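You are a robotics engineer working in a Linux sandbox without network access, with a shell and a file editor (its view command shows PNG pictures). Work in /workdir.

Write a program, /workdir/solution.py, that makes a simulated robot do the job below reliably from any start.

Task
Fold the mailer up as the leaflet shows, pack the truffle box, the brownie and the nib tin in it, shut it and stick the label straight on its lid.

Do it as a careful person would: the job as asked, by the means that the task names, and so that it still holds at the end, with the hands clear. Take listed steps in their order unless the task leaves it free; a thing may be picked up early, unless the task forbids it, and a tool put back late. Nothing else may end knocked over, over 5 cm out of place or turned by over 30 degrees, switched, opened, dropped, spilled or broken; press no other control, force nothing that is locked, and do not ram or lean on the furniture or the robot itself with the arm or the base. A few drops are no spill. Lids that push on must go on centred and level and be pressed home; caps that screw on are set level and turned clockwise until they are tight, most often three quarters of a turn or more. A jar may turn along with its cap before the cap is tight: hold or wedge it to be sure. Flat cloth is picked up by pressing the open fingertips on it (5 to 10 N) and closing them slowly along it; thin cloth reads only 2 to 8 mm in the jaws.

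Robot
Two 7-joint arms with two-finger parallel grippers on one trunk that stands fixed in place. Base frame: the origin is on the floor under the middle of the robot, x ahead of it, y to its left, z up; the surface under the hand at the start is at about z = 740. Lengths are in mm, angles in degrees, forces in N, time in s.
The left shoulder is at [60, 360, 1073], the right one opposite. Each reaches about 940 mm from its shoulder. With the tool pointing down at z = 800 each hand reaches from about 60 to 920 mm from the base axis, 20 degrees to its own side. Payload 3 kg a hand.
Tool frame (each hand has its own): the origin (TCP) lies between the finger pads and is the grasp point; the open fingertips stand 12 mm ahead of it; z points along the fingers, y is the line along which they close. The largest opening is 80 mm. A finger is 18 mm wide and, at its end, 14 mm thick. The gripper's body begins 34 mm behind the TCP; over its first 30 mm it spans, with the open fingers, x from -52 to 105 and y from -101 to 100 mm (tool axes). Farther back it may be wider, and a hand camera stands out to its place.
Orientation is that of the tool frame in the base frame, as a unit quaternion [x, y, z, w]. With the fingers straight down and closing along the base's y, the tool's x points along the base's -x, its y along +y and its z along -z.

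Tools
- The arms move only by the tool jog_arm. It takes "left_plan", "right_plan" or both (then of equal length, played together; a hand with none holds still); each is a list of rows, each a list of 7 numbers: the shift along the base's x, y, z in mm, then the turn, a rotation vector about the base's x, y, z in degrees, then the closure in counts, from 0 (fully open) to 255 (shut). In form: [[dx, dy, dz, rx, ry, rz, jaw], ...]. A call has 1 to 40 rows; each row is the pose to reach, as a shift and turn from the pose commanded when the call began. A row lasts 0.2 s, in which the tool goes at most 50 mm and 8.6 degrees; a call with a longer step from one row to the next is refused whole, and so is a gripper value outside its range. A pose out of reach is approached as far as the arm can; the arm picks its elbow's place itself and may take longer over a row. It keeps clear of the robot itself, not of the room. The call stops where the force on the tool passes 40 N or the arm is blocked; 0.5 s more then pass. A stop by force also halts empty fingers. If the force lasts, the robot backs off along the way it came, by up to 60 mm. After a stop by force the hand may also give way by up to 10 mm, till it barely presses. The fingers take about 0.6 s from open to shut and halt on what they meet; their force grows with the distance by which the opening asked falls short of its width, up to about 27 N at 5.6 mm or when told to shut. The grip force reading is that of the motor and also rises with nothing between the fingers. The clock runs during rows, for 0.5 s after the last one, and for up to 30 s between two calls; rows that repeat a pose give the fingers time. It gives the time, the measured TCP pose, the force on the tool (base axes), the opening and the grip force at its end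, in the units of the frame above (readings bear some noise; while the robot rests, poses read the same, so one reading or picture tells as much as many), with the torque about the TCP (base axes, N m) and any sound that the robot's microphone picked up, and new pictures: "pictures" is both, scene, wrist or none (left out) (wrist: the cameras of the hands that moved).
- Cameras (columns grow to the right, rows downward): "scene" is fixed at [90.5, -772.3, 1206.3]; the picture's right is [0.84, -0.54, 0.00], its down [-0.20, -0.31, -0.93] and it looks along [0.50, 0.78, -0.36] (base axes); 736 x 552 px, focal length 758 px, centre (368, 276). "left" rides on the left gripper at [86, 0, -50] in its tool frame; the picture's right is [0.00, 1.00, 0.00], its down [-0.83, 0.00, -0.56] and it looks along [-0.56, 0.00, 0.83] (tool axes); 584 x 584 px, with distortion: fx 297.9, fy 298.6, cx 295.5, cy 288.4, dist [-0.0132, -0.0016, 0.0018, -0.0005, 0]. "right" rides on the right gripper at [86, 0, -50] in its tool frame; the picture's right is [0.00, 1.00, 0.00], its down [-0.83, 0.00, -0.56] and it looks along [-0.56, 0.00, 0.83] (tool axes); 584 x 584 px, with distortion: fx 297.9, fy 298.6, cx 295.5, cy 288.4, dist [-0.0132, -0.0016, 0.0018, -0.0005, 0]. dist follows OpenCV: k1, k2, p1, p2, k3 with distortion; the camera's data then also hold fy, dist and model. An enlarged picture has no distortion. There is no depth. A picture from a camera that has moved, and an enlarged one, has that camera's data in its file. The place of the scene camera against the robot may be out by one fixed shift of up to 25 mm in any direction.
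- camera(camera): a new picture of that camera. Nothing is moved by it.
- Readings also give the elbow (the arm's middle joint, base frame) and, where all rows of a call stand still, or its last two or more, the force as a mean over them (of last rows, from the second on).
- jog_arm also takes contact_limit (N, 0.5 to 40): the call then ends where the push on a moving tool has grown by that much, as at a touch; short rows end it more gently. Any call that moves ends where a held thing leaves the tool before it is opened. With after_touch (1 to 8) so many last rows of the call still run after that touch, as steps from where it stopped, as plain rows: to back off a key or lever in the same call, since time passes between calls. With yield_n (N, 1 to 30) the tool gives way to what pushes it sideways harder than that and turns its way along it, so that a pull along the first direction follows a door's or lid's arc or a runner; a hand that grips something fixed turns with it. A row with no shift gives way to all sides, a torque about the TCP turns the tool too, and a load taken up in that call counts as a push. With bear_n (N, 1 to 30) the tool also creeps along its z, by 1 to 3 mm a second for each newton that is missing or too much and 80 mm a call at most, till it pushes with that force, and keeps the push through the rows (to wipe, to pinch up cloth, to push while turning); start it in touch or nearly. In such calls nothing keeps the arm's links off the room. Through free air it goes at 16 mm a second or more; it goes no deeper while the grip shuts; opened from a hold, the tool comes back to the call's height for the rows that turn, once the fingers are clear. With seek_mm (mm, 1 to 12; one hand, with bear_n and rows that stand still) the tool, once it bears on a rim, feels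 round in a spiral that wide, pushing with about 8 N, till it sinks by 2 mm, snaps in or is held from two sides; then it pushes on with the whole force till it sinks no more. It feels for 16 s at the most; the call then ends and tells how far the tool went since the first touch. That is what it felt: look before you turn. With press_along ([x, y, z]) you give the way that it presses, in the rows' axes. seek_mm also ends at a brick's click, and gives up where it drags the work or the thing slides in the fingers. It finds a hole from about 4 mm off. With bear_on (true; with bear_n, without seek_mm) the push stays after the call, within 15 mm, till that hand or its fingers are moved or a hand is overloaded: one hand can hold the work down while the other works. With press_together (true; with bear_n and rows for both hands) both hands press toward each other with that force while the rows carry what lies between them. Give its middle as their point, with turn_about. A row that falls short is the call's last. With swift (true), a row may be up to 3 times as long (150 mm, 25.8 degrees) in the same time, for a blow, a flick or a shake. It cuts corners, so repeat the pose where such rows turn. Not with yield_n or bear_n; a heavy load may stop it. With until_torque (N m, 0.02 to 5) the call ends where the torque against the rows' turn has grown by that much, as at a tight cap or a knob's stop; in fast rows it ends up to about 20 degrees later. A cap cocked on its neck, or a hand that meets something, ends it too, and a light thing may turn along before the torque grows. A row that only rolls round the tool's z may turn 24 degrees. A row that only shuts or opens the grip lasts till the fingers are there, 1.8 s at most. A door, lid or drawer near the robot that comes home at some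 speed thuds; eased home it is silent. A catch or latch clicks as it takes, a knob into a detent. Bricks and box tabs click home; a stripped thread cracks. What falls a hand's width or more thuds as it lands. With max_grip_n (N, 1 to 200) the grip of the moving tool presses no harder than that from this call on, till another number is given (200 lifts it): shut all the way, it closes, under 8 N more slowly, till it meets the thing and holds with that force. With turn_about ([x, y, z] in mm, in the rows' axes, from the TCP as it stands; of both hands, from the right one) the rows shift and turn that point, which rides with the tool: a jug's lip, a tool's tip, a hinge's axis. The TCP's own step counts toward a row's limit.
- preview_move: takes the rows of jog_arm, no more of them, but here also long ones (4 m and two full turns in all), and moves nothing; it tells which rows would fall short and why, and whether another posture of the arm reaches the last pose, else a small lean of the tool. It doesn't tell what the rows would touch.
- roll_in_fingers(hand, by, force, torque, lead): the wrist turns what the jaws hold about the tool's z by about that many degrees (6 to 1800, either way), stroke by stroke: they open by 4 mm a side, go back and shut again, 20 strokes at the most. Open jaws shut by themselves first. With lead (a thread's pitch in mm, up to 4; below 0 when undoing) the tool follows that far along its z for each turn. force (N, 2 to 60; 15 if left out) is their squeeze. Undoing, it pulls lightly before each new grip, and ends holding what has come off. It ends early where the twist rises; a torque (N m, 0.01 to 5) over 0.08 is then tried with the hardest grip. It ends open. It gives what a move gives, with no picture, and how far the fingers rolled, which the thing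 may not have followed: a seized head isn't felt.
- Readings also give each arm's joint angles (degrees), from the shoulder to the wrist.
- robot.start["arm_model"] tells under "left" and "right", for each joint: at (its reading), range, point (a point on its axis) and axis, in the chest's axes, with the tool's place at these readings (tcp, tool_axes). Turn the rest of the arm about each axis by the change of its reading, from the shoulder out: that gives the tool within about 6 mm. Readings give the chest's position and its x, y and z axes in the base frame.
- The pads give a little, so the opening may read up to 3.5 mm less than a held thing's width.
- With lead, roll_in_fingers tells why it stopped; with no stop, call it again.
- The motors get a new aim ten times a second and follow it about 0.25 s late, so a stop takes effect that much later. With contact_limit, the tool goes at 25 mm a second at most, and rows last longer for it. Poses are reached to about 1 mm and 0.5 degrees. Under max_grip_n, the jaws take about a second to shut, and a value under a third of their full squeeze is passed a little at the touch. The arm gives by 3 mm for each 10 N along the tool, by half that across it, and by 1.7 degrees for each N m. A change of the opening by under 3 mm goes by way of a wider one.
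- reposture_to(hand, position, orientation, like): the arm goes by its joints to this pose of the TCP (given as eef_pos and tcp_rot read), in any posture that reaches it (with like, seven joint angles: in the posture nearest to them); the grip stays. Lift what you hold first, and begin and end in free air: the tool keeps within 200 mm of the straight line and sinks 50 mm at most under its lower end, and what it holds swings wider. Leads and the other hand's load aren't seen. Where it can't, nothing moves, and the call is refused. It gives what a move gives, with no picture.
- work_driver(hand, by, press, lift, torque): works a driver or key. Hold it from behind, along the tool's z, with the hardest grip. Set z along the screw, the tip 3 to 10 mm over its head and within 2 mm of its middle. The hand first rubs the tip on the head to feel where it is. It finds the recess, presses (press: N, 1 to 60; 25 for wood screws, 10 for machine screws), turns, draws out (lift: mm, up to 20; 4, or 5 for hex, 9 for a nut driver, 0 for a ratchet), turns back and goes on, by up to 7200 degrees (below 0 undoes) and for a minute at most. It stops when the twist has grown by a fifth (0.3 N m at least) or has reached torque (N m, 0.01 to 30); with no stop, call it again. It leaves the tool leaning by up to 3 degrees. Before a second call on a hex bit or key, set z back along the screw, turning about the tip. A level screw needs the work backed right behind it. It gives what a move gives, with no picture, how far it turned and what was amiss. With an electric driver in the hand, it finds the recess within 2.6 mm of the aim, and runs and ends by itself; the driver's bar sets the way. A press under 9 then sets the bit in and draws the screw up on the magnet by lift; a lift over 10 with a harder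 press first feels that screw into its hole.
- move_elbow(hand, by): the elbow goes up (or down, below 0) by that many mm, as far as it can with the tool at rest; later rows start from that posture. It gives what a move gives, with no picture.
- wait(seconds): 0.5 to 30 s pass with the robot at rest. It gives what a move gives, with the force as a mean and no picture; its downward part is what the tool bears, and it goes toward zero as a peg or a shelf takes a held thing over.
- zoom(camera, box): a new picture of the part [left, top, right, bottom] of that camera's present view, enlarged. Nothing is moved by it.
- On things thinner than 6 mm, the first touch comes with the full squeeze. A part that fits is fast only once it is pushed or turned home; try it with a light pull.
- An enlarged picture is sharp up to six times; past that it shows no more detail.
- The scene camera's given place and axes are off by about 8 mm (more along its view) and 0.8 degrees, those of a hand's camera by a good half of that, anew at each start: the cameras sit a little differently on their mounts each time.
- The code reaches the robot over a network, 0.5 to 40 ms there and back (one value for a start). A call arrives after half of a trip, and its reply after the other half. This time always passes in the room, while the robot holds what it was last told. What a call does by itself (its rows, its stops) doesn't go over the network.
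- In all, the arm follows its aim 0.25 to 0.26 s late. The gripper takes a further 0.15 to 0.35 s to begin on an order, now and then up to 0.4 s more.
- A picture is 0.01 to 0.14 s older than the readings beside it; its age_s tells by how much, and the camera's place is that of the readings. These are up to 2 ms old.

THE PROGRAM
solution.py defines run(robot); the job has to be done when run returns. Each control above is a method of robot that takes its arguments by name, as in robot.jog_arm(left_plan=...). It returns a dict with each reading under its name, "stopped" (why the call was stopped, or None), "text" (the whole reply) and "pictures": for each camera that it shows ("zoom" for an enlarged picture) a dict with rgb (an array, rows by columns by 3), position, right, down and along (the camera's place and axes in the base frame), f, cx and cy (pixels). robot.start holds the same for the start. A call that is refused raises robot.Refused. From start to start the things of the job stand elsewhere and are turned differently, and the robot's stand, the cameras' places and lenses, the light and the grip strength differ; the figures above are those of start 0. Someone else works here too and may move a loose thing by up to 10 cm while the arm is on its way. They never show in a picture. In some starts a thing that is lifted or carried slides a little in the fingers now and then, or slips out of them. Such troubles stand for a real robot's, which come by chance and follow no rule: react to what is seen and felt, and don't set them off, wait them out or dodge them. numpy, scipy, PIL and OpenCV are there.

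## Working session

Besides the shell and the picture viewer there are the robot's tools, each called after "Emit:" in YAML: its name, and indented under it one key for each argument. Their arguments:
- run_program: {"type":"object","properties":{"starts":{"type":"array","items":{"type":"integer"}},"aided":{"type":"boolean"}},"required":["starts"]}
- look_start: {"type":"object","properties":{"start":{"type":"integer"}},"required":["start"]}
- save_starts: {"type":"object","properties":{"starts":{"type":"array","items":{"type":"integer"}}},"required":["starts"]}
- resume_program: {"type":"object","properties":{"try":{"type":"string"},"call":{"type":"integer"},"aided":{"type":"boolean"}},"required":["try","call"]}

Start 0 reads:
clock: 0.0
left_eef_pos: [501.2, 307.5, 1011.9]
left_tcp_rot: [0.0, 1.0, 0.0, 0.0]
left_contact_force: [0.7, 0.9, 0.4]
left_wrist_torque: [-0.01, -0.03, -0.05]
left_grip_width: 79.8
left_grip_force: 0.2
left_joint angles: [2.8, -13.3, 4.0, 142.8, 1.2, 50.5, 5.9]
left_elbow: [66.0, 352.0, 1398.2]
right_eef_pos: [657.9, -235.5, 1061.1]
right_tcp_rot: [0.0, 1.0, 0.0, 0.0]
right_contact_force: [0.5, 0.3, 0.2]
right_wrist_torque: [-0.01, 0.01, 0.01]
right_grip_width: 79.9
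right_grip_force: 0.0
right_joint angles: [7.2, 11.3, 4.9, 105.4, -1.1, 63.3, 12.4]
right_elbow: [200.2, -332.0, 1366.2]
chest position: [0.0, -0.0, 1073.0]
chest axes: [[1.0, 0.0004, 0.0], [-0.0004, 1.0, 0.0], [0.0, 0.0, 1.0]]
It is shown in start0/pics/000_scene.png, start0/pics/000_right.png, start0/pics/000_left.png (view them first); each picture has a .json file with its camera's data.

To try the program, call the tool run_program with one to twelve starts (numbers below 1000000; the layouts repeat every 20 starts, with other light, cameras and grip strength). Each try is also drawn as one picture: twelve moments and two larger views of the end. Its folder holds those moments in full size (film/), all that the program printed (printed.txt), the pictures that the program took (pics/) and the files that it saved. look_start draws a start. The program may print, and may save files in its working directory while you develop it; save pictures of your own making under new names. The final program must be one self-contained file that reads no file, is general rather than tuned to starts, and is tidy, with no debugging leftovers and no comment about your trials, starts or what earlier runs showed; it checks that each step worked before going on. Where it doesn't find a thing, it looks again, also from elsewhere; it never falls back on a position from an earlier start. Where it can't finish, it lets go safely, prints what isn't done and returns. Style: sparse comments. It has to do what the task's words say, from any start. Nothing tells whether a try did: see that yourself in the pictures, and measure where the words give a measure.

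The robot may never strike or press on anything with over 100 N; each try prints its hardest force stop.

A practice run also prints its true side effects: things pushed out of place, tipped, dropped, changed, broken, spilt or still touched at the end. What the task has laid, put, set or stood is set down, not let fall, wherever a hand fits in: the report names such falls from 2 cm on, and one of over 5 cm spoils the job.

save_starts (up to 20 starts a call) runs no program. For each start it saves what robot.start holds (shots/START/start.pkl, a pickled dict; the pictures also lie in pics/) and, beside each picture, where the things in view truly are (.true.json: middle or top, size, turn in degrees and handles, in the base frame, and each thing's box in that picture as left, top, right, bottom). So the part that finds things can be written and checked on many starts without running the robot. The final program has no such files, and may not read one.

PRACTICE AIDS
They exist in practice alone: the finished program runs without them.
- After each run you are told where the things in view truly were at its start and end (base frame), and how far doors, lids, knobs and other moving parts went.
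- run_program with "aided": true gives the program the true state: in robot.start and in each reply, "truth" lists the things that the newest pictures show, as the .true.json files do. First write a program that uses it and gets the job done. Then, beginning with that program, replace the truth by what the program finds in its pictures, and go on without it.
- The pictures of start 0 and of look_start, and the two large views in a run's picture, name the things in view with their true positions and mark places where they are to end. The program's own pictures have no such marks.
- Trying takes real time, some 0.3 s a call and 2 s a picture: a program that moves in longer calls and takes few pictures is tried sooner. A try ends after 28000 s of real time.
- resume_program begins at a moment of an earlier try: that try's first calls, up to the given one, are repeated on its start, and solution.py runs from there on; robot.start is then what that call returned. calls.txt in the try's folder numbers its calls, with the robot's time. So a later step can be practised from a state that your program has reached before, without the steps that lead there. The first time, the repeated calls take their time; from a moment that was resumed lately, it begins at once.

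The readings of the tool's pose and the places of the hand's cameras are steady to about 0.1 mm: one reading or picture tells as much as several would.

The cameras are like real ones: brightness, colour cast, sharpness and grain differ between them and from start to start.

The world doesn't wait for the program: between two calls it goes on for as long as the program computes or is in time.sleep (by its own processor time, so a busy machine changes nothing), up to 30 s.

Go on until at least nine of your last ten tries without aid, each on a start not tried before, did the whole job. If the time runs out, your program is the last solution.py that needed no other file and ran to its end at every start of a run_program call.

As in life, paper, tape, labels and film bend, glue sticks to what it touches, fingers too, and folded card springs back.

```bash
cd /workdir; ls -laR . | head -50; cat start0/pics/*.json; nproc; free -g; python3 -V
```

```text
.:
total 16
drwxr-xr-x  4 agent agent 4096 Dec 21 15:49 .
drwxr-xr-x 22 root  root  4096 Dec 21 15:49 ..
drwxr-xr-x  2 agent agent 4096 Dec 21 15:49 pics
drwxr-xr-x  3 agent agent 4096 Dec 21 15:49 start0

./pics:
total 8
drwxr-xr-x 2 agent agent 4096 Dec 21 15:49 .
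drwxr-xr-x 4 agent agent 4096 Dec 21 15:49 ..

./start0:
total 12
drwxr-xr-x 3 agent agent 4096 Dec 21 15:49 .
drwxr-xr-x 4 agent agent 4096 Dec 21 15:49 ..
drwxr-xr-x 2 agent agent 4096 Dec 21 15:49 pics

./start0/pics:
total 1320
drwxr-xr-x 2 agent agent   4096 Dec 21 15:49 .
drwxr-xr-x 3 agent agent   4096 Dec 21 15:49 ..
-rw-r--r-- 1 agent agent    274 Jan  1  1970 000_left.json
-rw-r--r-- 1 agent agent 382252 Jan  1  1970 000_left.png
-rw-r--r-- 1 agent agent    276 Jan  1  1970 000_right.json
-rw-r--r-- 1 agent agent 401619 Jan  1  1970 000_right.png
-rw-r--r-- 1 agent agent    196 Jan  1  1970 000_scene.json
-rw-r--r-- 1 agent agent 537874 Jan  1  1970 000_scene.png
{"position": [415.7, 308.1, 1063.2], "right": [-0.0016, 1.0, -0.0012], "down": [0.8267, 0.002, 0.5627], "along": [0.5627, -0.0001, -0.8267], "f": 297.9, "cx": 295.5, "cy": 288.4, "fy": 298.6, "dist": [-0.0132, -0.0016, 0.0018, -0.0005, 0], "model": "radial", "age_s": 0.124}{"position": [571.7, -234.6, 1111.9], "right": [-0.0012, 1.0, -0.0013], "down": [0.8266, 0.0018, 0.5628], "along": [0.5628, -0.0003, -0.8266], "f": 297.9, "cx": 295.5, "cy": 288.4, "fy": 298.6, "dist": [-0.0132, -0.0016, 0.0018, -0.0005, 0], "model": "radial", "age_s": 0.124}{"position": [90.5, -772.3, 1206.3], "right": [0.8404, -0.5419, 0.0], "down": [-0.1975, -0.3063, -0.9312], "along": [0.5046, 0.7826, -0.3644], "f": 758.3, "cx": 368.0, "cy": 276.0, "age_s": 0.129}2
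               total        used        free      shared  buff/cache   available
Mem:               3           0           3           0           0           3
Swap:              0           0           0
Python 3.13.15
```

View /workdir/start0/pics/000_scene.png

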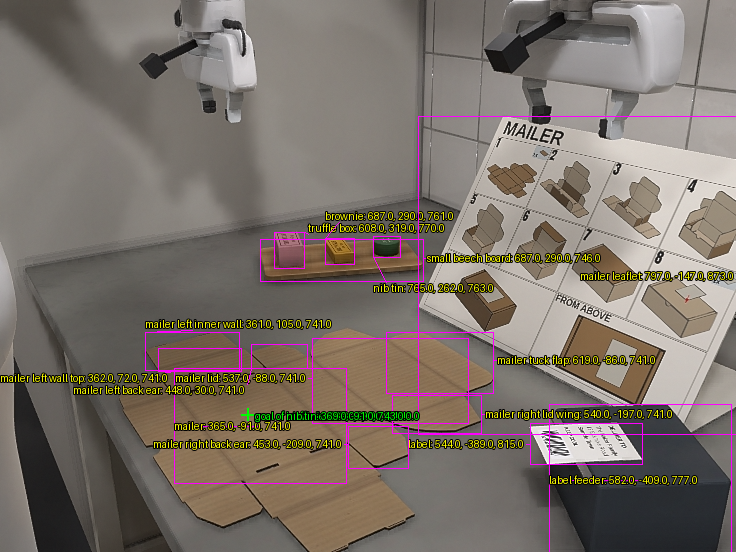

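View /workdir/start0/pics/000_right.png

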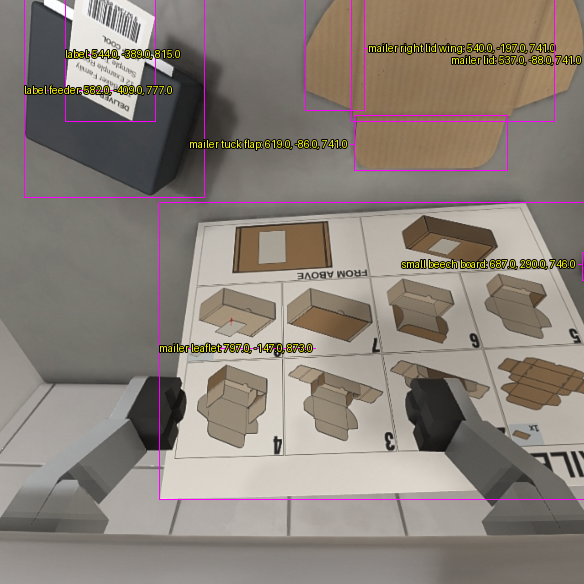

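View /workdir/start0/pics/000_left.png

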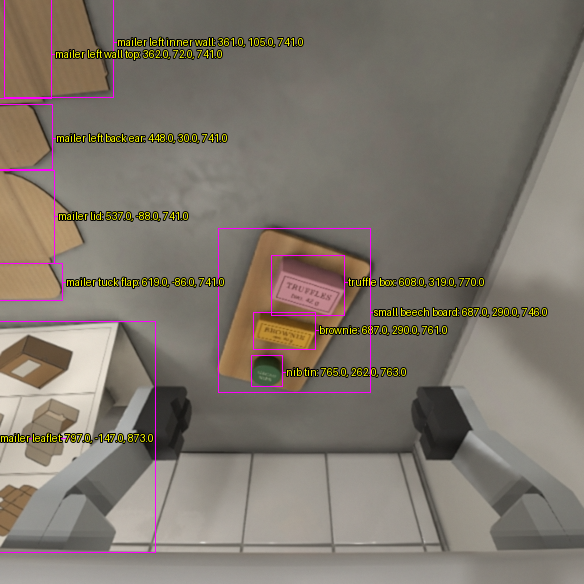

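Emit:
save_starts:
  starts: [0,1,2,3,4,5,6,7,8,9,10,11,12,13,14,15,16,17,18,19]

```text
shots/0: start.pkl, pics/000_scene.true.json, pics/000_right.true.json, pics/000_left.true.json
shots/1: start.pkl, pics/000_scene.true.json, pics/000_right.true.json, pics/000_left.true.json
shots/2: start.pkl, pics/000_scene.true.json, pics/000_right.true.json, pics/000_left.true.json
shots/3: start.pkl, pics/000_scene.true.json, pics/000_right.true.json, pics/000_left.true.json
shots/4: start.pkl, pics/000_scene.true.json, pics/000_right.true.json, pics/000_left.true.json
shots/5: start.pkl, pics/000_scene.true.json, pics/000_right.true.json, pics/000_left.true.json
shots/6: start.pkl, pics/000_scene.true.json, pics/000_right.true.json, pics/000_left.true.json
shots/7: start.pkl, pics/000_scene.true.json, pics/000_right.true.json, pics/000_left.true.json
shots/8: start.pkl, pics/000_scene.true.json, pics/000_right.true.json, pics/000_left.true.json
shots/9: start.pkl, pics/000_scene.true.json, pics/000_right.true.json, pics/000_left.true.json
shots/10: start.pkl, pics/000_scene.true.json, pics/000_right.true.json, pics/000_left.true.json
shots/11: start.pkl, pics/000_scene.true.json, pics/000_right.true.json, pics/000_left.true.json
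shots/12: start.pkl, pics/000_scene.true.json, pics/000_right.true.json, pics/000_left.true.json
shots/13: start.pkl, pics/000_scene.true.json, pics/000_right.true.json, pics/000_left.true.json
shots/14: start.pkl, pics/000_scene.true.json, pics/000_right.true.json, pics/000_left.true.json
shots/15: start.pkl, pics/000_scene.true.json, pics/000_right.true.json, pics/000_left.true.json
shots/16: start.pkl, pics/000_scene.true.json, pics/000_right.true.json, pics/000_left.true.json
shots/17: start.pkl, pics/000_scene.true.json, pics/000_right.true.json, pics/000_left.true.json
shots/18: start.pkl, pics/000_scene.true.json, pics/000_right.true.json, pics/000_left.true.json
shots/19: start.pkl, pics/000_scene.true.json, pics/000_right.true.json, pics/000_left.true.json
```

```bash
cd /workdir; ls shots shots/0 shots/0/pics; cat shots/0/pics/*scene*.true.json
```

```text
shots:
0
1
10
11
12
13
14
15
16
17
18
19
2
3
4
5
6
7
8
9

shots/0:
pics
start.pkl

shots/0/pics:
000_left.json
000_left.png
000_left.true.json
000_right.json
000_right.png
000_right.true.json
000_scene.json
000_scene.png
000_scene.true.json
{"time_s": 0.0, "things": [{"name": "mailer", "centre": [365.0, -91.0, 741.0], "size": [196.0, 113.0, 3.0], "yaw": -89.0, "tilt": 0, "foot_top_z": [740.0, 743.0], "box": [174, 368, 346, 483]}, {"name": "truffle box", "centre": [608.0, 319.0, 770.0], "size": [40.0, 76.0, 36.0], "yaw": -20.0, "tilt": 0, "foot_top_z": [752.0, 788.0], "box": [274, 232, 304, 268]}, {"name": "mailer inside", "top": [369.0, -91.0, 743.0], "size": [152.0, 86.0], "yaw": -89.0}, {"name": "brownie", "centre": [687.0, 290.0, 761.0], "size": [34.0, 78.0, 18.0], "yaw": -17.0, "tilt": 0, "foot_top_z": [752.0, 770.0], "box": [325, 238, 354, 264]}, {"name": "nib tin", "centre": [765.0, 262.0, 763.0], "size":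 [45.0, 45.0, 22.0], "yaw": 70.0, "tilt": 0, "foot_top_z": [752.0, 774.0], "box": [373, 236, 400, 257]}, {"name": "label", "centre": [544.0, -389.0, 815.0], "size": [56.0, 80.0, 0.0], "yaw": -118.0, "tilt": 0, "foot_top_z": [814.0, 816.0], "box": [530, 423, 642, 464]}, {"name": "mailer leaflet", "centre": [797.0, -147.0, 873.0], "size": [420.0, 193.0, 265.0], "yaw": -86.0, "tilt": 0, "foot_top_z": [740.0, 1005.0], "box": [418, 116, 736, 434]}, {"name": "small beech board", "centre": [687.0, 290.0, 746.0], "size": [140.0, 260.0, 12.0], "yaw": 70.0, "tilt": 0, "foot_top_z": [740.0, 752.0], "box": [260, 239, 423, 281]}, {"name": "label feeder", "centre": [582.0, -409.0, 777.0], "size": [120.0, 118.0, 75.0], "yaw": -118.0, "tilt": 0, "foot_top_z": [740.0, 815.0], "box": [549, 404, 731, 552]}, {"name": "mailer right lid wing", "centre": [540.0, -197.0, 741.0], "handles": [[552.0, -219.0, 741.0]], "moves": "turns", "axis": [-1.0, -0.02, 0.0], "pivot": [537.0, -175.0, 741.0], "now": 0.0, "shut_open": [90.0, 0.0], "box": [392, 395, 481, 433]}, {"name": "mailer tuck flap", "centre": [619.0, -86.0, 741.0], "handles": [[638.0, -86.0, 741.0]], "moves": "turns", "axis": [0.02, -1.0, 0.0], "pivot": [592.0, -87.0, 741.0], "now": -0.0, "shut_open": [90.0, 0.0], "box": [386, 332, 493, 393]}, {"name": "mailer left inner wall", "centre": [361.0, 105.0, 741.0], "handles": [[361.0, 127.0, 741.0]], "moves": "turns", "axis": [1.0, 0.02, 0.0], "pivot": [362.0, 75.0, 741.0], "now": 0.0, "shut_open": [90.0, 0.0], "box": [145, 332, 239, 370]}, {"name": "mailer lid", "centre": [537.0, -88.0, 741.0], "moves": "turns", "axis": [0.02, -1.0, 0.0], "pivot": [482.0, -89.0, 741.0], "now": -0.0, "shut_open": [90.0, 0.0], "box": [312, 338, 468, 423]}, {"name": "mailer right back ear", "centre": [453.0, -209.0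, 741.0], "handles": [[449.0, -229.0, 741.0]], "moves": "turns", "axis": [-1.0, -0.02, 0.0], "pivot": [454.0, -184.0, 741.0], "now": 0.0, "shut_open": [90.0, 0.0], "box": [348, 426, 408, 468]}, {"name": "mailer left wall top", "centre": [362.0, 72.0, 741.0], "moves": "turns", "axis": [1.0, 0.02, 0.0], "pivot": [362.0, 68.0, 741.0], "now": 0.0, "shut_open": [90.0, 0.0], "box": [158, 348, 241, 371]}, {"name": "mailer left back ear", "centre": [448.0, 30.0, 741.0], "handles": [[444.0, 50.0, 741.0]], "moves": "turns", "axis": [1.0, 0.02, 0.0], "pivot": [451.0, 5.0, 741.0], "now": 0.0, "shut_open": [90.0, 0.0], "box": [251, 344, 307, 368]}]}
```

```bash
cd /workdir; cat > /tmp/a.py <<'E'
import pickle, json, glob
from PIL import Image
import numpy as np
s=pickle.load(open('shots/0/start.pkl','rb'))
for k,v in s.items():
    if k=='pictures':
        for c,p in v.items(): print(c,{a:(b if a!='rgb' else b.shape) for a,b in p.items()})
    else: print(k,v)
for i in range(20):
    T={}
    for f in glob.glob(f'shots/{i}/pics/*.true.json'):
        for t in json.load(open(f))['things']: T[t['name']]=t
    s=pickle.load(open(f'shots/{i}/start.pkl','rb'))
    print('---',i, s['left_eef_pos'], s['right_eef_pos'], s['pictures']['scene']['position'])
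    for n,t in T.items():
        if 'size' in t: print('   ',n,t.get('centre',t.get('top')),t['size'],t['yaw'])
ims=[Image.open(f'shots/{i}/pics/000_scene.png') for i in range(20)]
for k in range(2):
    W=Image.new('RGB',(736*3,552*4))
    for j,im in enumerate(ims[k*10:k*10+10]): W.paste(im,((j%3)*736,(j//3)*552))
    W.save(f'/tmp/m{k}.png')
E
python3 /tmp/a.py
```

```text
stopped None
text clock: 0.0
left_eef_pos: [501.2, 307.5, 1011.9]
left_tcp_rot: [0.0, 1.0, 0.0, 0.0]
left_contact_force: [0.7, 0.9, 0.4]
left_wrist_torque: [-0.01, -0.03, -0.05]
left_grip_width: 79.8
left_grip_force: 0.2
left_joint angles: [2.8, -13.3, 4.0, 142.8, 1.2, 50.5, 5.9]
left_elbow: [66.0, 352.0, 1398.2]
right_eef_pos: [657.9, -235.5, 1061.1]
right_tcp_rot: [0.0, 1.0, 0.0, 0.0]
right_contact_force: [0.5, 0.3, 0.2]
right_wrist_torque: [-0.01, 0.01, 0.01]
right_grip_width: 79.9
right_grip_force: 0.0
right_joint angles: [7.2, 11.3, 4.9, 105.4, -1.1, 63.3, 12.4]
right_elbow: [200.2, -332.0, 1366.2]
chest position: [0.0, -0.0, 1073.0]
chest axes: [[1.0, 0.0004, 0.0], [-0.0004, 1.0, 0.0], [0.0, 0.0, 1.0]]
clock 0.0
left_eef_pos [501.2, 307.5, 1011.9]
left_tcp_rot [0.0, 1.0, 0.0, 0.0]
left_contact_force [0.7, 0.9, 0.4]
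left_wrist_torque [-0.01, -0.03, -0.05]
left_grip_width 79.8
left_grip_force 0.2
left_joint angles [2.8, -13.3, 4.0, 142.8, 1.2, 50.5, 5.9]
left_elbow [66.0, 352.0, 1398.2]
right_eef_pos [657.9, -235.5, 1061.1]
right_tcp_rot [0.0, 1.0, 0.0, 0.0]
right_contact_force [0.5, 0.3, 0.2]
right_wrist_torque [-0.01, 0.01, 0.01]
right_grip_width 79.9
right_grip_force 0.0
right_joint angles [7.2, 11.3, 4.9, 105.4, -1.1, 63.3, 12.4]
right_elbow [200.2, -332.0, 1366.2]
chest position [0.0, -0.0, 1073.0]
chest axes [[1.0, 0.0004, 0.0], [-0.0004, 1.0, 0.0], [0.0, 0.0, 1.0]]
scene {'position': array([  90.5, -772.3, 1206.3]), 'right': array([ 0.8404, -0.5419,  0.    ]), 'down': array([-0.1975, -0.3063, -0.9312]), 'along': array([ 0.5046,  0.7826, -0.3644]), 'f': 758.3, 'cx': 368.0, 'cy': 276.0, 'age_s': 0.129, 'rgb': (552, 736, 3)}
right {'position': array([ 571.7, -234.6, 1111.9]), 'right': array([-0.0012,  1.    , -0.0013]), 'down': array([0.8266, 0.0018, 0.5628]), 'along': array([ 5.628e-01, -3.000e-04, -8.266e-01]), 'f': 297.9, 'cx': 295.5, 'cy': 288.4, 'fy': 298.6, 'dist': array([-0.0132, -0.0016,  0.0018, -0.0005,  0.    ]), 'model': 'radial', 'age_s': 0.124, 'rgb': (584, 584, 3)}
left {'position': array([ 415.7,  308.1, 1063.2]), 'right': array([-0.0016,  1.    , -0.0012]), 'down': array([0.8267, 0.002 , 0.5627]), 'along': array([ 5.627e-01, -1.000e-04, -8.267e-01]), 'f': 297.9, 'cx': 295.5, 'cy': 288.4, 'fy': 298.6, 'dist': array([-0.0132, -0.0016,  0.0018, -0.0005,  0.    ]), 'model': 'radial', 'age_s': 0.124, 'rgb': (584, 584, 3)}
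arm_model {'left': {'at': [2.79, -13.3, 4.0, 142.76, 1.19, 50.5, 5.95], 'range': [[-164.0, 164.0], [-99.0, 99.0], [-164.0, 164.0], [6.0, 174.0], [-164.0, 164.0], [-33.0, 179.0], [-209.0, 119.0]], 'point': [[60.0, 360.0, 0.0], [60.0, 360.0, 0.0], [-12.6, 363.5, 307.5], [67.1, 353.9, 326.5], [413.9, 316.2, 145.9], [413.9, 316.2, 145.9], [501.4, 307.1, 38.9]], 'axis': [[0.0, 0.0, -1.0], [0.0486, 0.9988, 0.0], [0.2297, -0.0112, -0.9732], [0.1163, 0.9931, 0.016], [-0.7676, 0.0796, 0.6359], [0.1031, 0.9947, -0.0001], [-0.0001, 0.0001, 1.0]], 'slides': [False, False, False, False, False, False, False], 'tcp': [501.4, 307.1, -61.1], 'tool_axes': [[-1.0, -0.0005, -0.0001], [-0.0005, 1.0, -0.0001], [0.0001, -0.0001, -1.0]]}, 'right': {'at': [7.23, 11.27, 4.85, 105.44, -1.06, 63.34, 12.44], 'range': [[-164.0, 164.0], [-99.0, 99.0], [-164.0, 164.0], [6.0, 174.0], [-164.0, 164.0], [-33.0, 179.0], [-209.0, 119.0]], 'point': [[60.0, -360.0, 0.0], [60.0, -360.0, 0.0], [121.2, -352.2, 309.9], [200.3, -335.2, 293.9], [571.9, -254.6, 195.2], [571.9, -254.6, 195.2], [657.8, -235.6, 88.2]], 'axis': [[0.0, 0.0, 1.0], [-0.1258, 0.9921, 0.0], [0.1938, 0.0246, 0.9807], [-0.2077, 0.9781, 0.0165], [0.8726, 0.1929, -0.4487], [-0.2158, 0.9764, 0.0], [0.0, 0.0, -1.0]], 'slides': [False, False, False, False, False, False, False], 'tcp': [657.8, -235.6, -11.8], 'tool_axes': [[-1.0, -0.0004, 0.0], [-0.0004, 1.0, 0.0], [0.0, 0.0, -1.0]]}}
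--- 0 [501.2, 307.5, 1011.9] [657.9, -235.5, 1061.1] [  90.5 -772.3 1206.3]
    mailer [365.0, -91.0, 741.0] [196.0, 113.0, 3.0] -89.0
    truffle box [608.0, 319.0, 770.0] [40.0, 76.0, 36.0] -20.0
    mailer inside [369.0, -91.0, 743.0] [152.0, 86.0] -89.0
    brownie [687.0, 290.0, 761.0] [34.0, 78.0, 18.0] -17.0
    nib tin [765.0, 262.0, 763.0] [45.0, 45.0, 22.0] 70.0
    label [544.0, -389.0, 815.0] [56.0, 80.0, 0.0] -118.0
    mailer leaflet [797.0, -147.0, 873.0] [420.0, 193.0, 265.0] -86.0
    small beech board [687.0, 290.0, 746.0] [140.0, 260.0, 12.0] 70.0
    label feeder [582.0, -409.0, 777.0] [120.0, 118.0, 75.0] -118.0
--- 1 [450.8, 447.2, 987.7] [484.9, 13.6, 1008.9] [  202.2 -1108.1  1343.4]
    mailer [353.0, 95.0, 741.0] [196.0, 113.0, 3.0] -98.0
    truffle box [574.0, 489.0, 770.0] [40.0, 76.0, 36.0] -54.0
    mailer inside [357.0, 95.0, 743.0] [152.0, 86.0] -98.0
    brownie [623.0, 421.0, 761.0] [34.0, 78.0, 18.0] -51.0
    nib tin [672.0, 354.0, 763.0] [45.0, 45.0, 22.0] 36.0
    label [501.0, -352.0, 815.0] [56.0, 80.0, 0.0] -70.0
    small beech board [623.0, 421.0, 746.0] [140.0, 260.0, 12.0] 36.0
--- 2 [527.9, 231.0, 1083.1] [512.8, -169.6, 1065.9] [ 114.9 -770.  1187.9]
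    mailer [388.0, -58.0, 741.0] [196.0, 113.0, 3.0] -68.0
    truffle box [657.0, 182.0, 770.0] [40.0, 76.0, 36.0] 89.0
    mailer inside [391.0, -56.0, 743.0] [152.0, 86.0] -68.0
    brownie [659.0, 267.0, 761.0] [34.0, 78.0, 18.0] 92.0
    nib tin [661.0, 349.0, 763.0] [45.0, 45.0, 22.0] 179.0
    label [568.0, -399.0, 815.0] [56.0, 80.0, 0.0] -88.0
    small beech board [659.0, 267.0, 746.0] [140.0, 260.0, 12.0] 179.0
--- 3 [578.7, 320.9, 1066.5] [548.6, -203.7, 1046.0] [  82.5 -691.5 1151.2]
    mailer [468.0, -3.0, 741.0] [196.0, 113.0, 3.0] -111.0
    truffle box [679.0, 227.0, 770.0] [40.0, 76.0, 36.0] 128.0
    mailer inside [472.0, -4.0, 743.0] [152.0, 86.0] -111.0
    brownie [627.0, 294.0, 761.0] [34.0, 78.0, 18.0] 131.0
    nib tin [576.0, 358.0, 763.0] [45.0, 45.0, 22.0] -142.0
    label [606.0, -348.0, 815.0] [56.0, 80.0, 0.0] -108.0
    small beech board [627.0, 294.0, 746.0] [140.0, 260.0, 12.0] -142.0
    label feeder [647.0, -361.0, 777.0] [120.0, 118.0, 75.0] -108.0
--- 4 [489.7, 299.4, 1026.0] [616.4, -171.3, 1023.8] [ 310.8 -840.7 1099.6]
    mailer [585.0, -106.0, 741.0] [196.0, 113.0, 3.0] 34.0
    truffle box [623.0, 248.0, 770.0] [40.0, 76.0, 36.0] 138.0
    mailer inside [583.0, -103.0, 743.0] [152.0, 86.0] 34.0
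    brownie [561.0, 305.0, 761.0] [34.0, 78.0, 18.0] 141.0
    nib tin [500.0, 360.0, 763.0] [45.0, 45.0, 22.0] -132.0
    label [617.0, -384.0, 815.0] [56.0, 80.0, 0.0] -89.0
    small beech board [561.0, 305.0, 746.0] [140.0, 260.0, 12.0] -132.0
    label feeder [660.0, -383.0, 777.0] [120.0, 118.0, 75.0] -89.0
--- 5 [468.6, 258.5, 1073.4] [561.4, -143.2, 1009.5] [ -722.  -1063.6  1400.7]
    mailer [419.0, -48.0, 741.0] [196.0, 113.0, 3.0] -77.0
    truffle box [597.0, 241.0, 770.0] [40.0, 76.0, 36.0] 164.0
    mailer inside [422.0, -47.0, 743.0] [152.0, 86.0] -77.0
    brownie [515.0, 264.0, 761.0] [34.0, 78.0, 18.0] 167.0
    nib tin [436.0, 287.0, 763.0] [45.0, 45.0, 22.0] -106.0
    label [540.0, -391.0, 815.0] [56.0, 80.0, 0.0] -95.0
    small beech board [515.0, 264.0, 746.0] [140.0, 260.0, 12.0] -106.0
    mailer leaflet [845.0, -105.0, 873.0] [420.0, 193.0, 265.0] -108.0
--- 6 [464.4, 262.5, 1044.4] [523.1, -144.0, 1027.2] [ 161.2 -674.3 1144.1]
    mailer [570.0, -112.0, 741.0] [196.0, 113.0, 3.0] 46.0
    truffle box [547.0, 356.0, 770.0] [40.0, 76.0, 36.0] 27.0
    mailer inside [567.0, -109.0, 743.0] [152.0, 86.0] 46.0
    brownie [623.0, 394.0, 761.0] [34.0, 78.0, 18.0] 30.0
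    nib tin [697.0, 431.0, 763.0] [45.0, 45.0, 22.0] 117.0
    label [599.0, -327.0, 815.0] [56.0, 80.0, 0.0] -104.0
    label feeder [640.0, -337.0, 777.0] [120.0, 118.0, 75.0] -104.0
--- 7 [549.1, 245.9, 978.3] [528.6, -258.3, 1049.4] [ 445.5 -918.2 1228.6]
    mailer [568.0, -59.0, 741.0] [196.0, 113.0, 3.0] -129.0
    truffle box [595.0, 357.0, 770.0] [40.0, 76.0, 36.0] -78.0
    mailer inside [572.0, -61.0, 743.0] [152.0, 86.0] -129.0
    brownie [613.0, 274.0, 761.0] [34.0, 78.0, 18.0] -75.0
    nib tin [631.0, 194.0, 763.0] [45.0, 45.0, 22.0] 12.0
    label [602.0, -460.0, 815.0] [56.0, 80.0, 0.0] -61.0
    small beech board [613.0, 274.0, 746.0] [140.0, 260.0, 12.0] 12.0
--- 8 [512.2, 371.3, 1051.2] [505.9, -108.4, 1058.8] [ 203.4 -748.6 1098.1]
    mailer [466.0, 16.0, 741.0] [196.0, 113.0, 3.0] -112.0
    truffle box [739.0, 457.0, 770.0] [40.0, 76.0, 36.0] -106.0
    mailer inside [470.0, 14.0, 743.0] [152.0, 86.0] -112.0
    brownie [716.0, 375.0, 761.0] [34.0, 78.0, 18.0] -103.0
    nib tin [693.0, 297.0, 763.0] [45.0, 45.0, 22.0] -16.0
    label [598.0, -343.0, 815.0] [56.0, 80.0, 0.0] -80.0
    small beech board [716.0, 375.0, 746.0] [140.0, 260.0, 12.0] -16.0
--- 9 [524.1, 324.9, 1007.9] [406.1, -59.8, 1084.3] [  23.2  148.9 2073.6]
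    mailer [471.0, 13.0, 742.0] [196.0, 113.0, 3.0] -110.0
    truffle box [433.0, 288.0, 770.0] [40.0, 76.0, 36.0] 14.0
    mailer inside [475.0, 12.0, 743.0] [152.0, 86.0] -110.0
    brownie [515.0, 308.0, 761.0] [34.0, 78.0, 18.0] 17.0
    nib tin [595.0, 327.0, 763.0] [45.0, 45.0, 22.0] 104.0
    label [517.0, -383.0, 815.0] [56.0, 80.0, 0.0] -75.0
    small beech board [515.0, 308.0, 746.0] [140.0, 260.0, 12.0] 104.0
--- 10 [492.5, 395.2, 1030.1] [617.8, -7.9, 1014.3] [ 174.6 -759.3 1044.9]
    mailer [388.0, 14.0, 741.0] [196.0, 113.0, 3.0] -59.0
    truffle box [573.0, 371.0, 770.0] [40.0, 76.0, 36.0] 144.0
    mailer inside [391.0, 16.0, 743.0] [152.0, 86.0] -59.0
    brownie [504.0, 420.0, 761.0] [34.0, 78.0, 18.0] 147.0
    nib tin [437.0, 468.0, 763.0] [45.0, 45.0, 22.0] -126.0
    label [519.0, -303.0, 815.0] [56.0, 80.0, 0.0] -58.0
    mailer leaflet [816.0, 70.0, 873.0] [420.0, 193.0, 265.0] -89.0
    small beech board [504.0, 420.0, 746.0] [140.0, 260.0, 12.0] -126.0
--- 11 [533.5, 286.7, 996.4] [550.4, -214.3, 1051.7] [ 315.9 -728.  1128.5]
    mailer [609.0, -48.0, 741.0] [196.0, 113.0, 3.0] -117.0
    truffle box [825.0, 270.0, 770.0] [40.0, 76.0, 36.0] 126.0
    mailer inside [613.0, -49.0, 743.0] [152.0, 86.0] -117.0
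    brownie [774.0, 339.0, 761.0] [34.0, 78.0, 18.0] 129.0
    nib tin [726.0, 405.0, 763.0] [45.0, 45.0, 22.0] -144.0
    label [765.0, -347.0, 815.0] [56.0, 80.0, 0.0] -101.0
    small beech board [774.0, 339.0, 746.0] [140.0, 260.0, 12.0] -144.0
--- 12 [561.8, 352.9, 1043.1] [645.8, -162.6, 1029.7] [ 189.   -60.4 1749.3]
    mailer [420.0, -2.0, 741.0] [196.0, 113.0, 3.0] -55.0
    truffle box [535.0, 454.0, 770.0] [40.0, 76.0, 36.0] -101.0
    mailer inside [423.0, 0.0, 743.0] [152.0, 86.0] -55.0
    brownie [520.0, 371.0, 761.0] [34.0, 78.0, 18.0] -98.0
    nib tin [505.0, 290.0, 763.0] [45.0, 45.0, 22.0] -11.0
    label [553.0, -292.0, 815.0] [56.0, 80.0, 0.0] -118.0
    label feeder [592.0, -312.0, 777.0] [120.0, 118.0, 75.0] -118.0
    small beech board [520.0, 371.0, 746.0] [140.0, 260.0, 12.0] -11.0
--- 13 [474.1, 307.7, 1030.3] [531.8, -117.4, 1021.2] [ 156.6 -827.7 1179.2]
    mailer [512.0, 5.0, 741.0] [196.0, 113.0, 3.0] 143.0
    truffle box [579.0, 247.0, 770.0] [40.0, 76.0, 36.0] 79.0
    mailer inside [510.0, 2.0, 743.0] [152.0, 86.0] 143.0
    brownie [594.0, 330.0, 761.0] [34.0, 78.0, 18.0] 82.0
    nib tin [609.0, 411.0, 763.0] [45.0, 45.0, 22.0] 169.0
    label [525.0, -390.0, 815.0] [56.0, 80.0, 0.0] -75.0
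    small beech board [594.0, 330.0, 746.0] [140.0, 260.0, 12.0] 169.0
--- 14 [473.5, 286.6, 1060.2] [575.9, -142.3, 995.4] [ 315.2 -831.9 1273.2]
    mailer [408.0, 3.0, 741.0] [196.0, 113.0, 3.0] -82.0
    truffle box [520.0, 346.0, 770.0] [40.0, 76.0, 36.0] 168.0
    mailer inside [412.0, 4.0, 743.0] [152.0, 86.0] -82.0
    brownie [437.0, 364.0, 761.0] [34.0, 78.0, 18.0] 171.0
    nib tin [357.0, 381.0, 763.0] [45.0, 45.0, 22.0] -102.0
    label [515.0, -374.0, 815.0] [56.0, 80.0, 0.0] -67.0
    label feeder [554.0, -357.0, 777.0] [120.0, 118.0, 75.0] -67.0
    mailer leaflet [798.0, -6.0, 873.0] [420.0, 193.0, 265.0] -88.0
--- 15 [495.9, 382.8, 1056.0] [614.8, -122.1, 1070.5] [ 257.1 -783.2 1167.2]
    mailer [459.0, 24.0, 741.0] [196.0, 113.0, 3.0] -83.0
    truffle box [510.0, 375.0, 770.0] [40.0, 76.0, 36.0] -30.0
    mailer inside [463.0, 25.0, 743.0] [152.0, 86.0] -83.0
    brownie [584.0, 333.0, 761.0] [34.0, 78.0, 18.0] -27.0
    nib tin [656.0, 293.0, 763.0] [45.0, 45.0, 22.0] 60.0
    label [556.0, -289.0, 815.0] [56.0, 80.0, 0.0] -116.0
    small beech board [584.0, 333.0, 746.0] [140.0, 260.0, 12.0] 60.0
    label feeder [595.0, -308.0, 777.0] [120.0, 118.0, 75.0] -116.0
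--- 16 [434.8, 315.9, 1086.6] [662.9, -145.2, 1054.9] [ 171.1 -813.  1080.8]
    mailer [444.0, -5.0, 742.0] [196.0, 113.0, 3.0] -103.0
    truffle box [623.0, 268.0, 771.0] [40.0, 76.0, 36.0] 177.0
    mailer inside [448.0, -6.0, 743.0] [152.0, 86.0] -103.0
    brownie [538.0, 273.0, 762.0] [34.0, 78.0, 18.0] 180.0
    nib tin [456.0, 278.0, 764.0] [45.0, 45.0, 22.0] -93.0
    label [597.0, -338.0, 815.0] [56.0, 80.0, 0.0] -87.0
    mailer leaflet [879.0, -121.0, 873.0] [420.0, 193.0, 265.0] -97.0
    label feeder [640.0, -336.0, 777.0] [120.0, 118.0, 75.0] -87.0
    small beech board [538.0, 273.0, 747.0] [140.0, 260.0, 12.0] -93.0
--- 17 [428.4, 305.2, 1065.9] [573.1, -109.9, 984.2] [  81.8 -702.  1051.5]
    mailer [441.0, 19.0, 741.0] [196.0, 113.0, 3.0] -70.0
    truffle box [678.0, 409.0, 770.0] [40.0, 76.0, 36.0] -166.0
    mailer inside [445.0, 20.0, 743.0] [152.0, 86.0] -70.0
    brownie [596.0, 388.0, 761.0] [34.0, 78.0, 18.0] -163.0
    nib tin [517.0, 367.0, 763.0] [45.0, 45.0, 22.0] -76.0
    label [562.0, -322.0, 815.0] [56.0, 80.0, 0.0] -119.0
    label feeder [600.0, -342.0, 777.0] [120.0, 118.0, 75.0] -119.0
    mailer leaflet [852.0, -11.0, 873.0] [420.0, 193.0, 265.0] -103.0
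--- 18 [434.7, 368.9, 1076.8] [479.1, -77.1, 1024.6] [ 281.8 -683.2 1255.8]
    mailer [458.0, 42.0, 741.0] [196.0, 113.0, 3.0] -80.0
    truffle box [732.0, 464.0, 770.0] [40.0, 76.0, 36.0] -151.0
    mailer inside [462.0, 42.0, 743.0] [152.0, 86.0] -80.0
    brownie [658.0, 422.0, 761.0] [34.0, 78.0, 18.0] -148.0
    nib tin [586.0, 382.0, 763.0] [45.0, 45.0, 22.0] -61.0
    label [666.0, -279.0, 815.0] [56.0, 80.0, 0.0] -103.0
--- 19 [581.5, 305.5, 1027.6] [480.0, -71.2, 1016.4] [  73.6 -732.  1057.2]
    mailer [503.0, 12.0, 741.0] [196.0, 113.0, 3.0] -96.0
    truffle box [825.0, 437.0, 770.0] [40.0, 76.0, 36.0] -135.0
    mailer inside [507.0, 11.0, 743.0] [152.0, 86.0] -96.0
    brownie [765.0, 377.0, 761.0] [34.0, 78.0, 18.0] -132.0
    nib tin [706.0, 319.0, 763.0] [45.0, 45.0, 22.0] -45.0
    label [711.0, -360.0, 815.0] [56.0, 80.0, 0.0] -76.0
```

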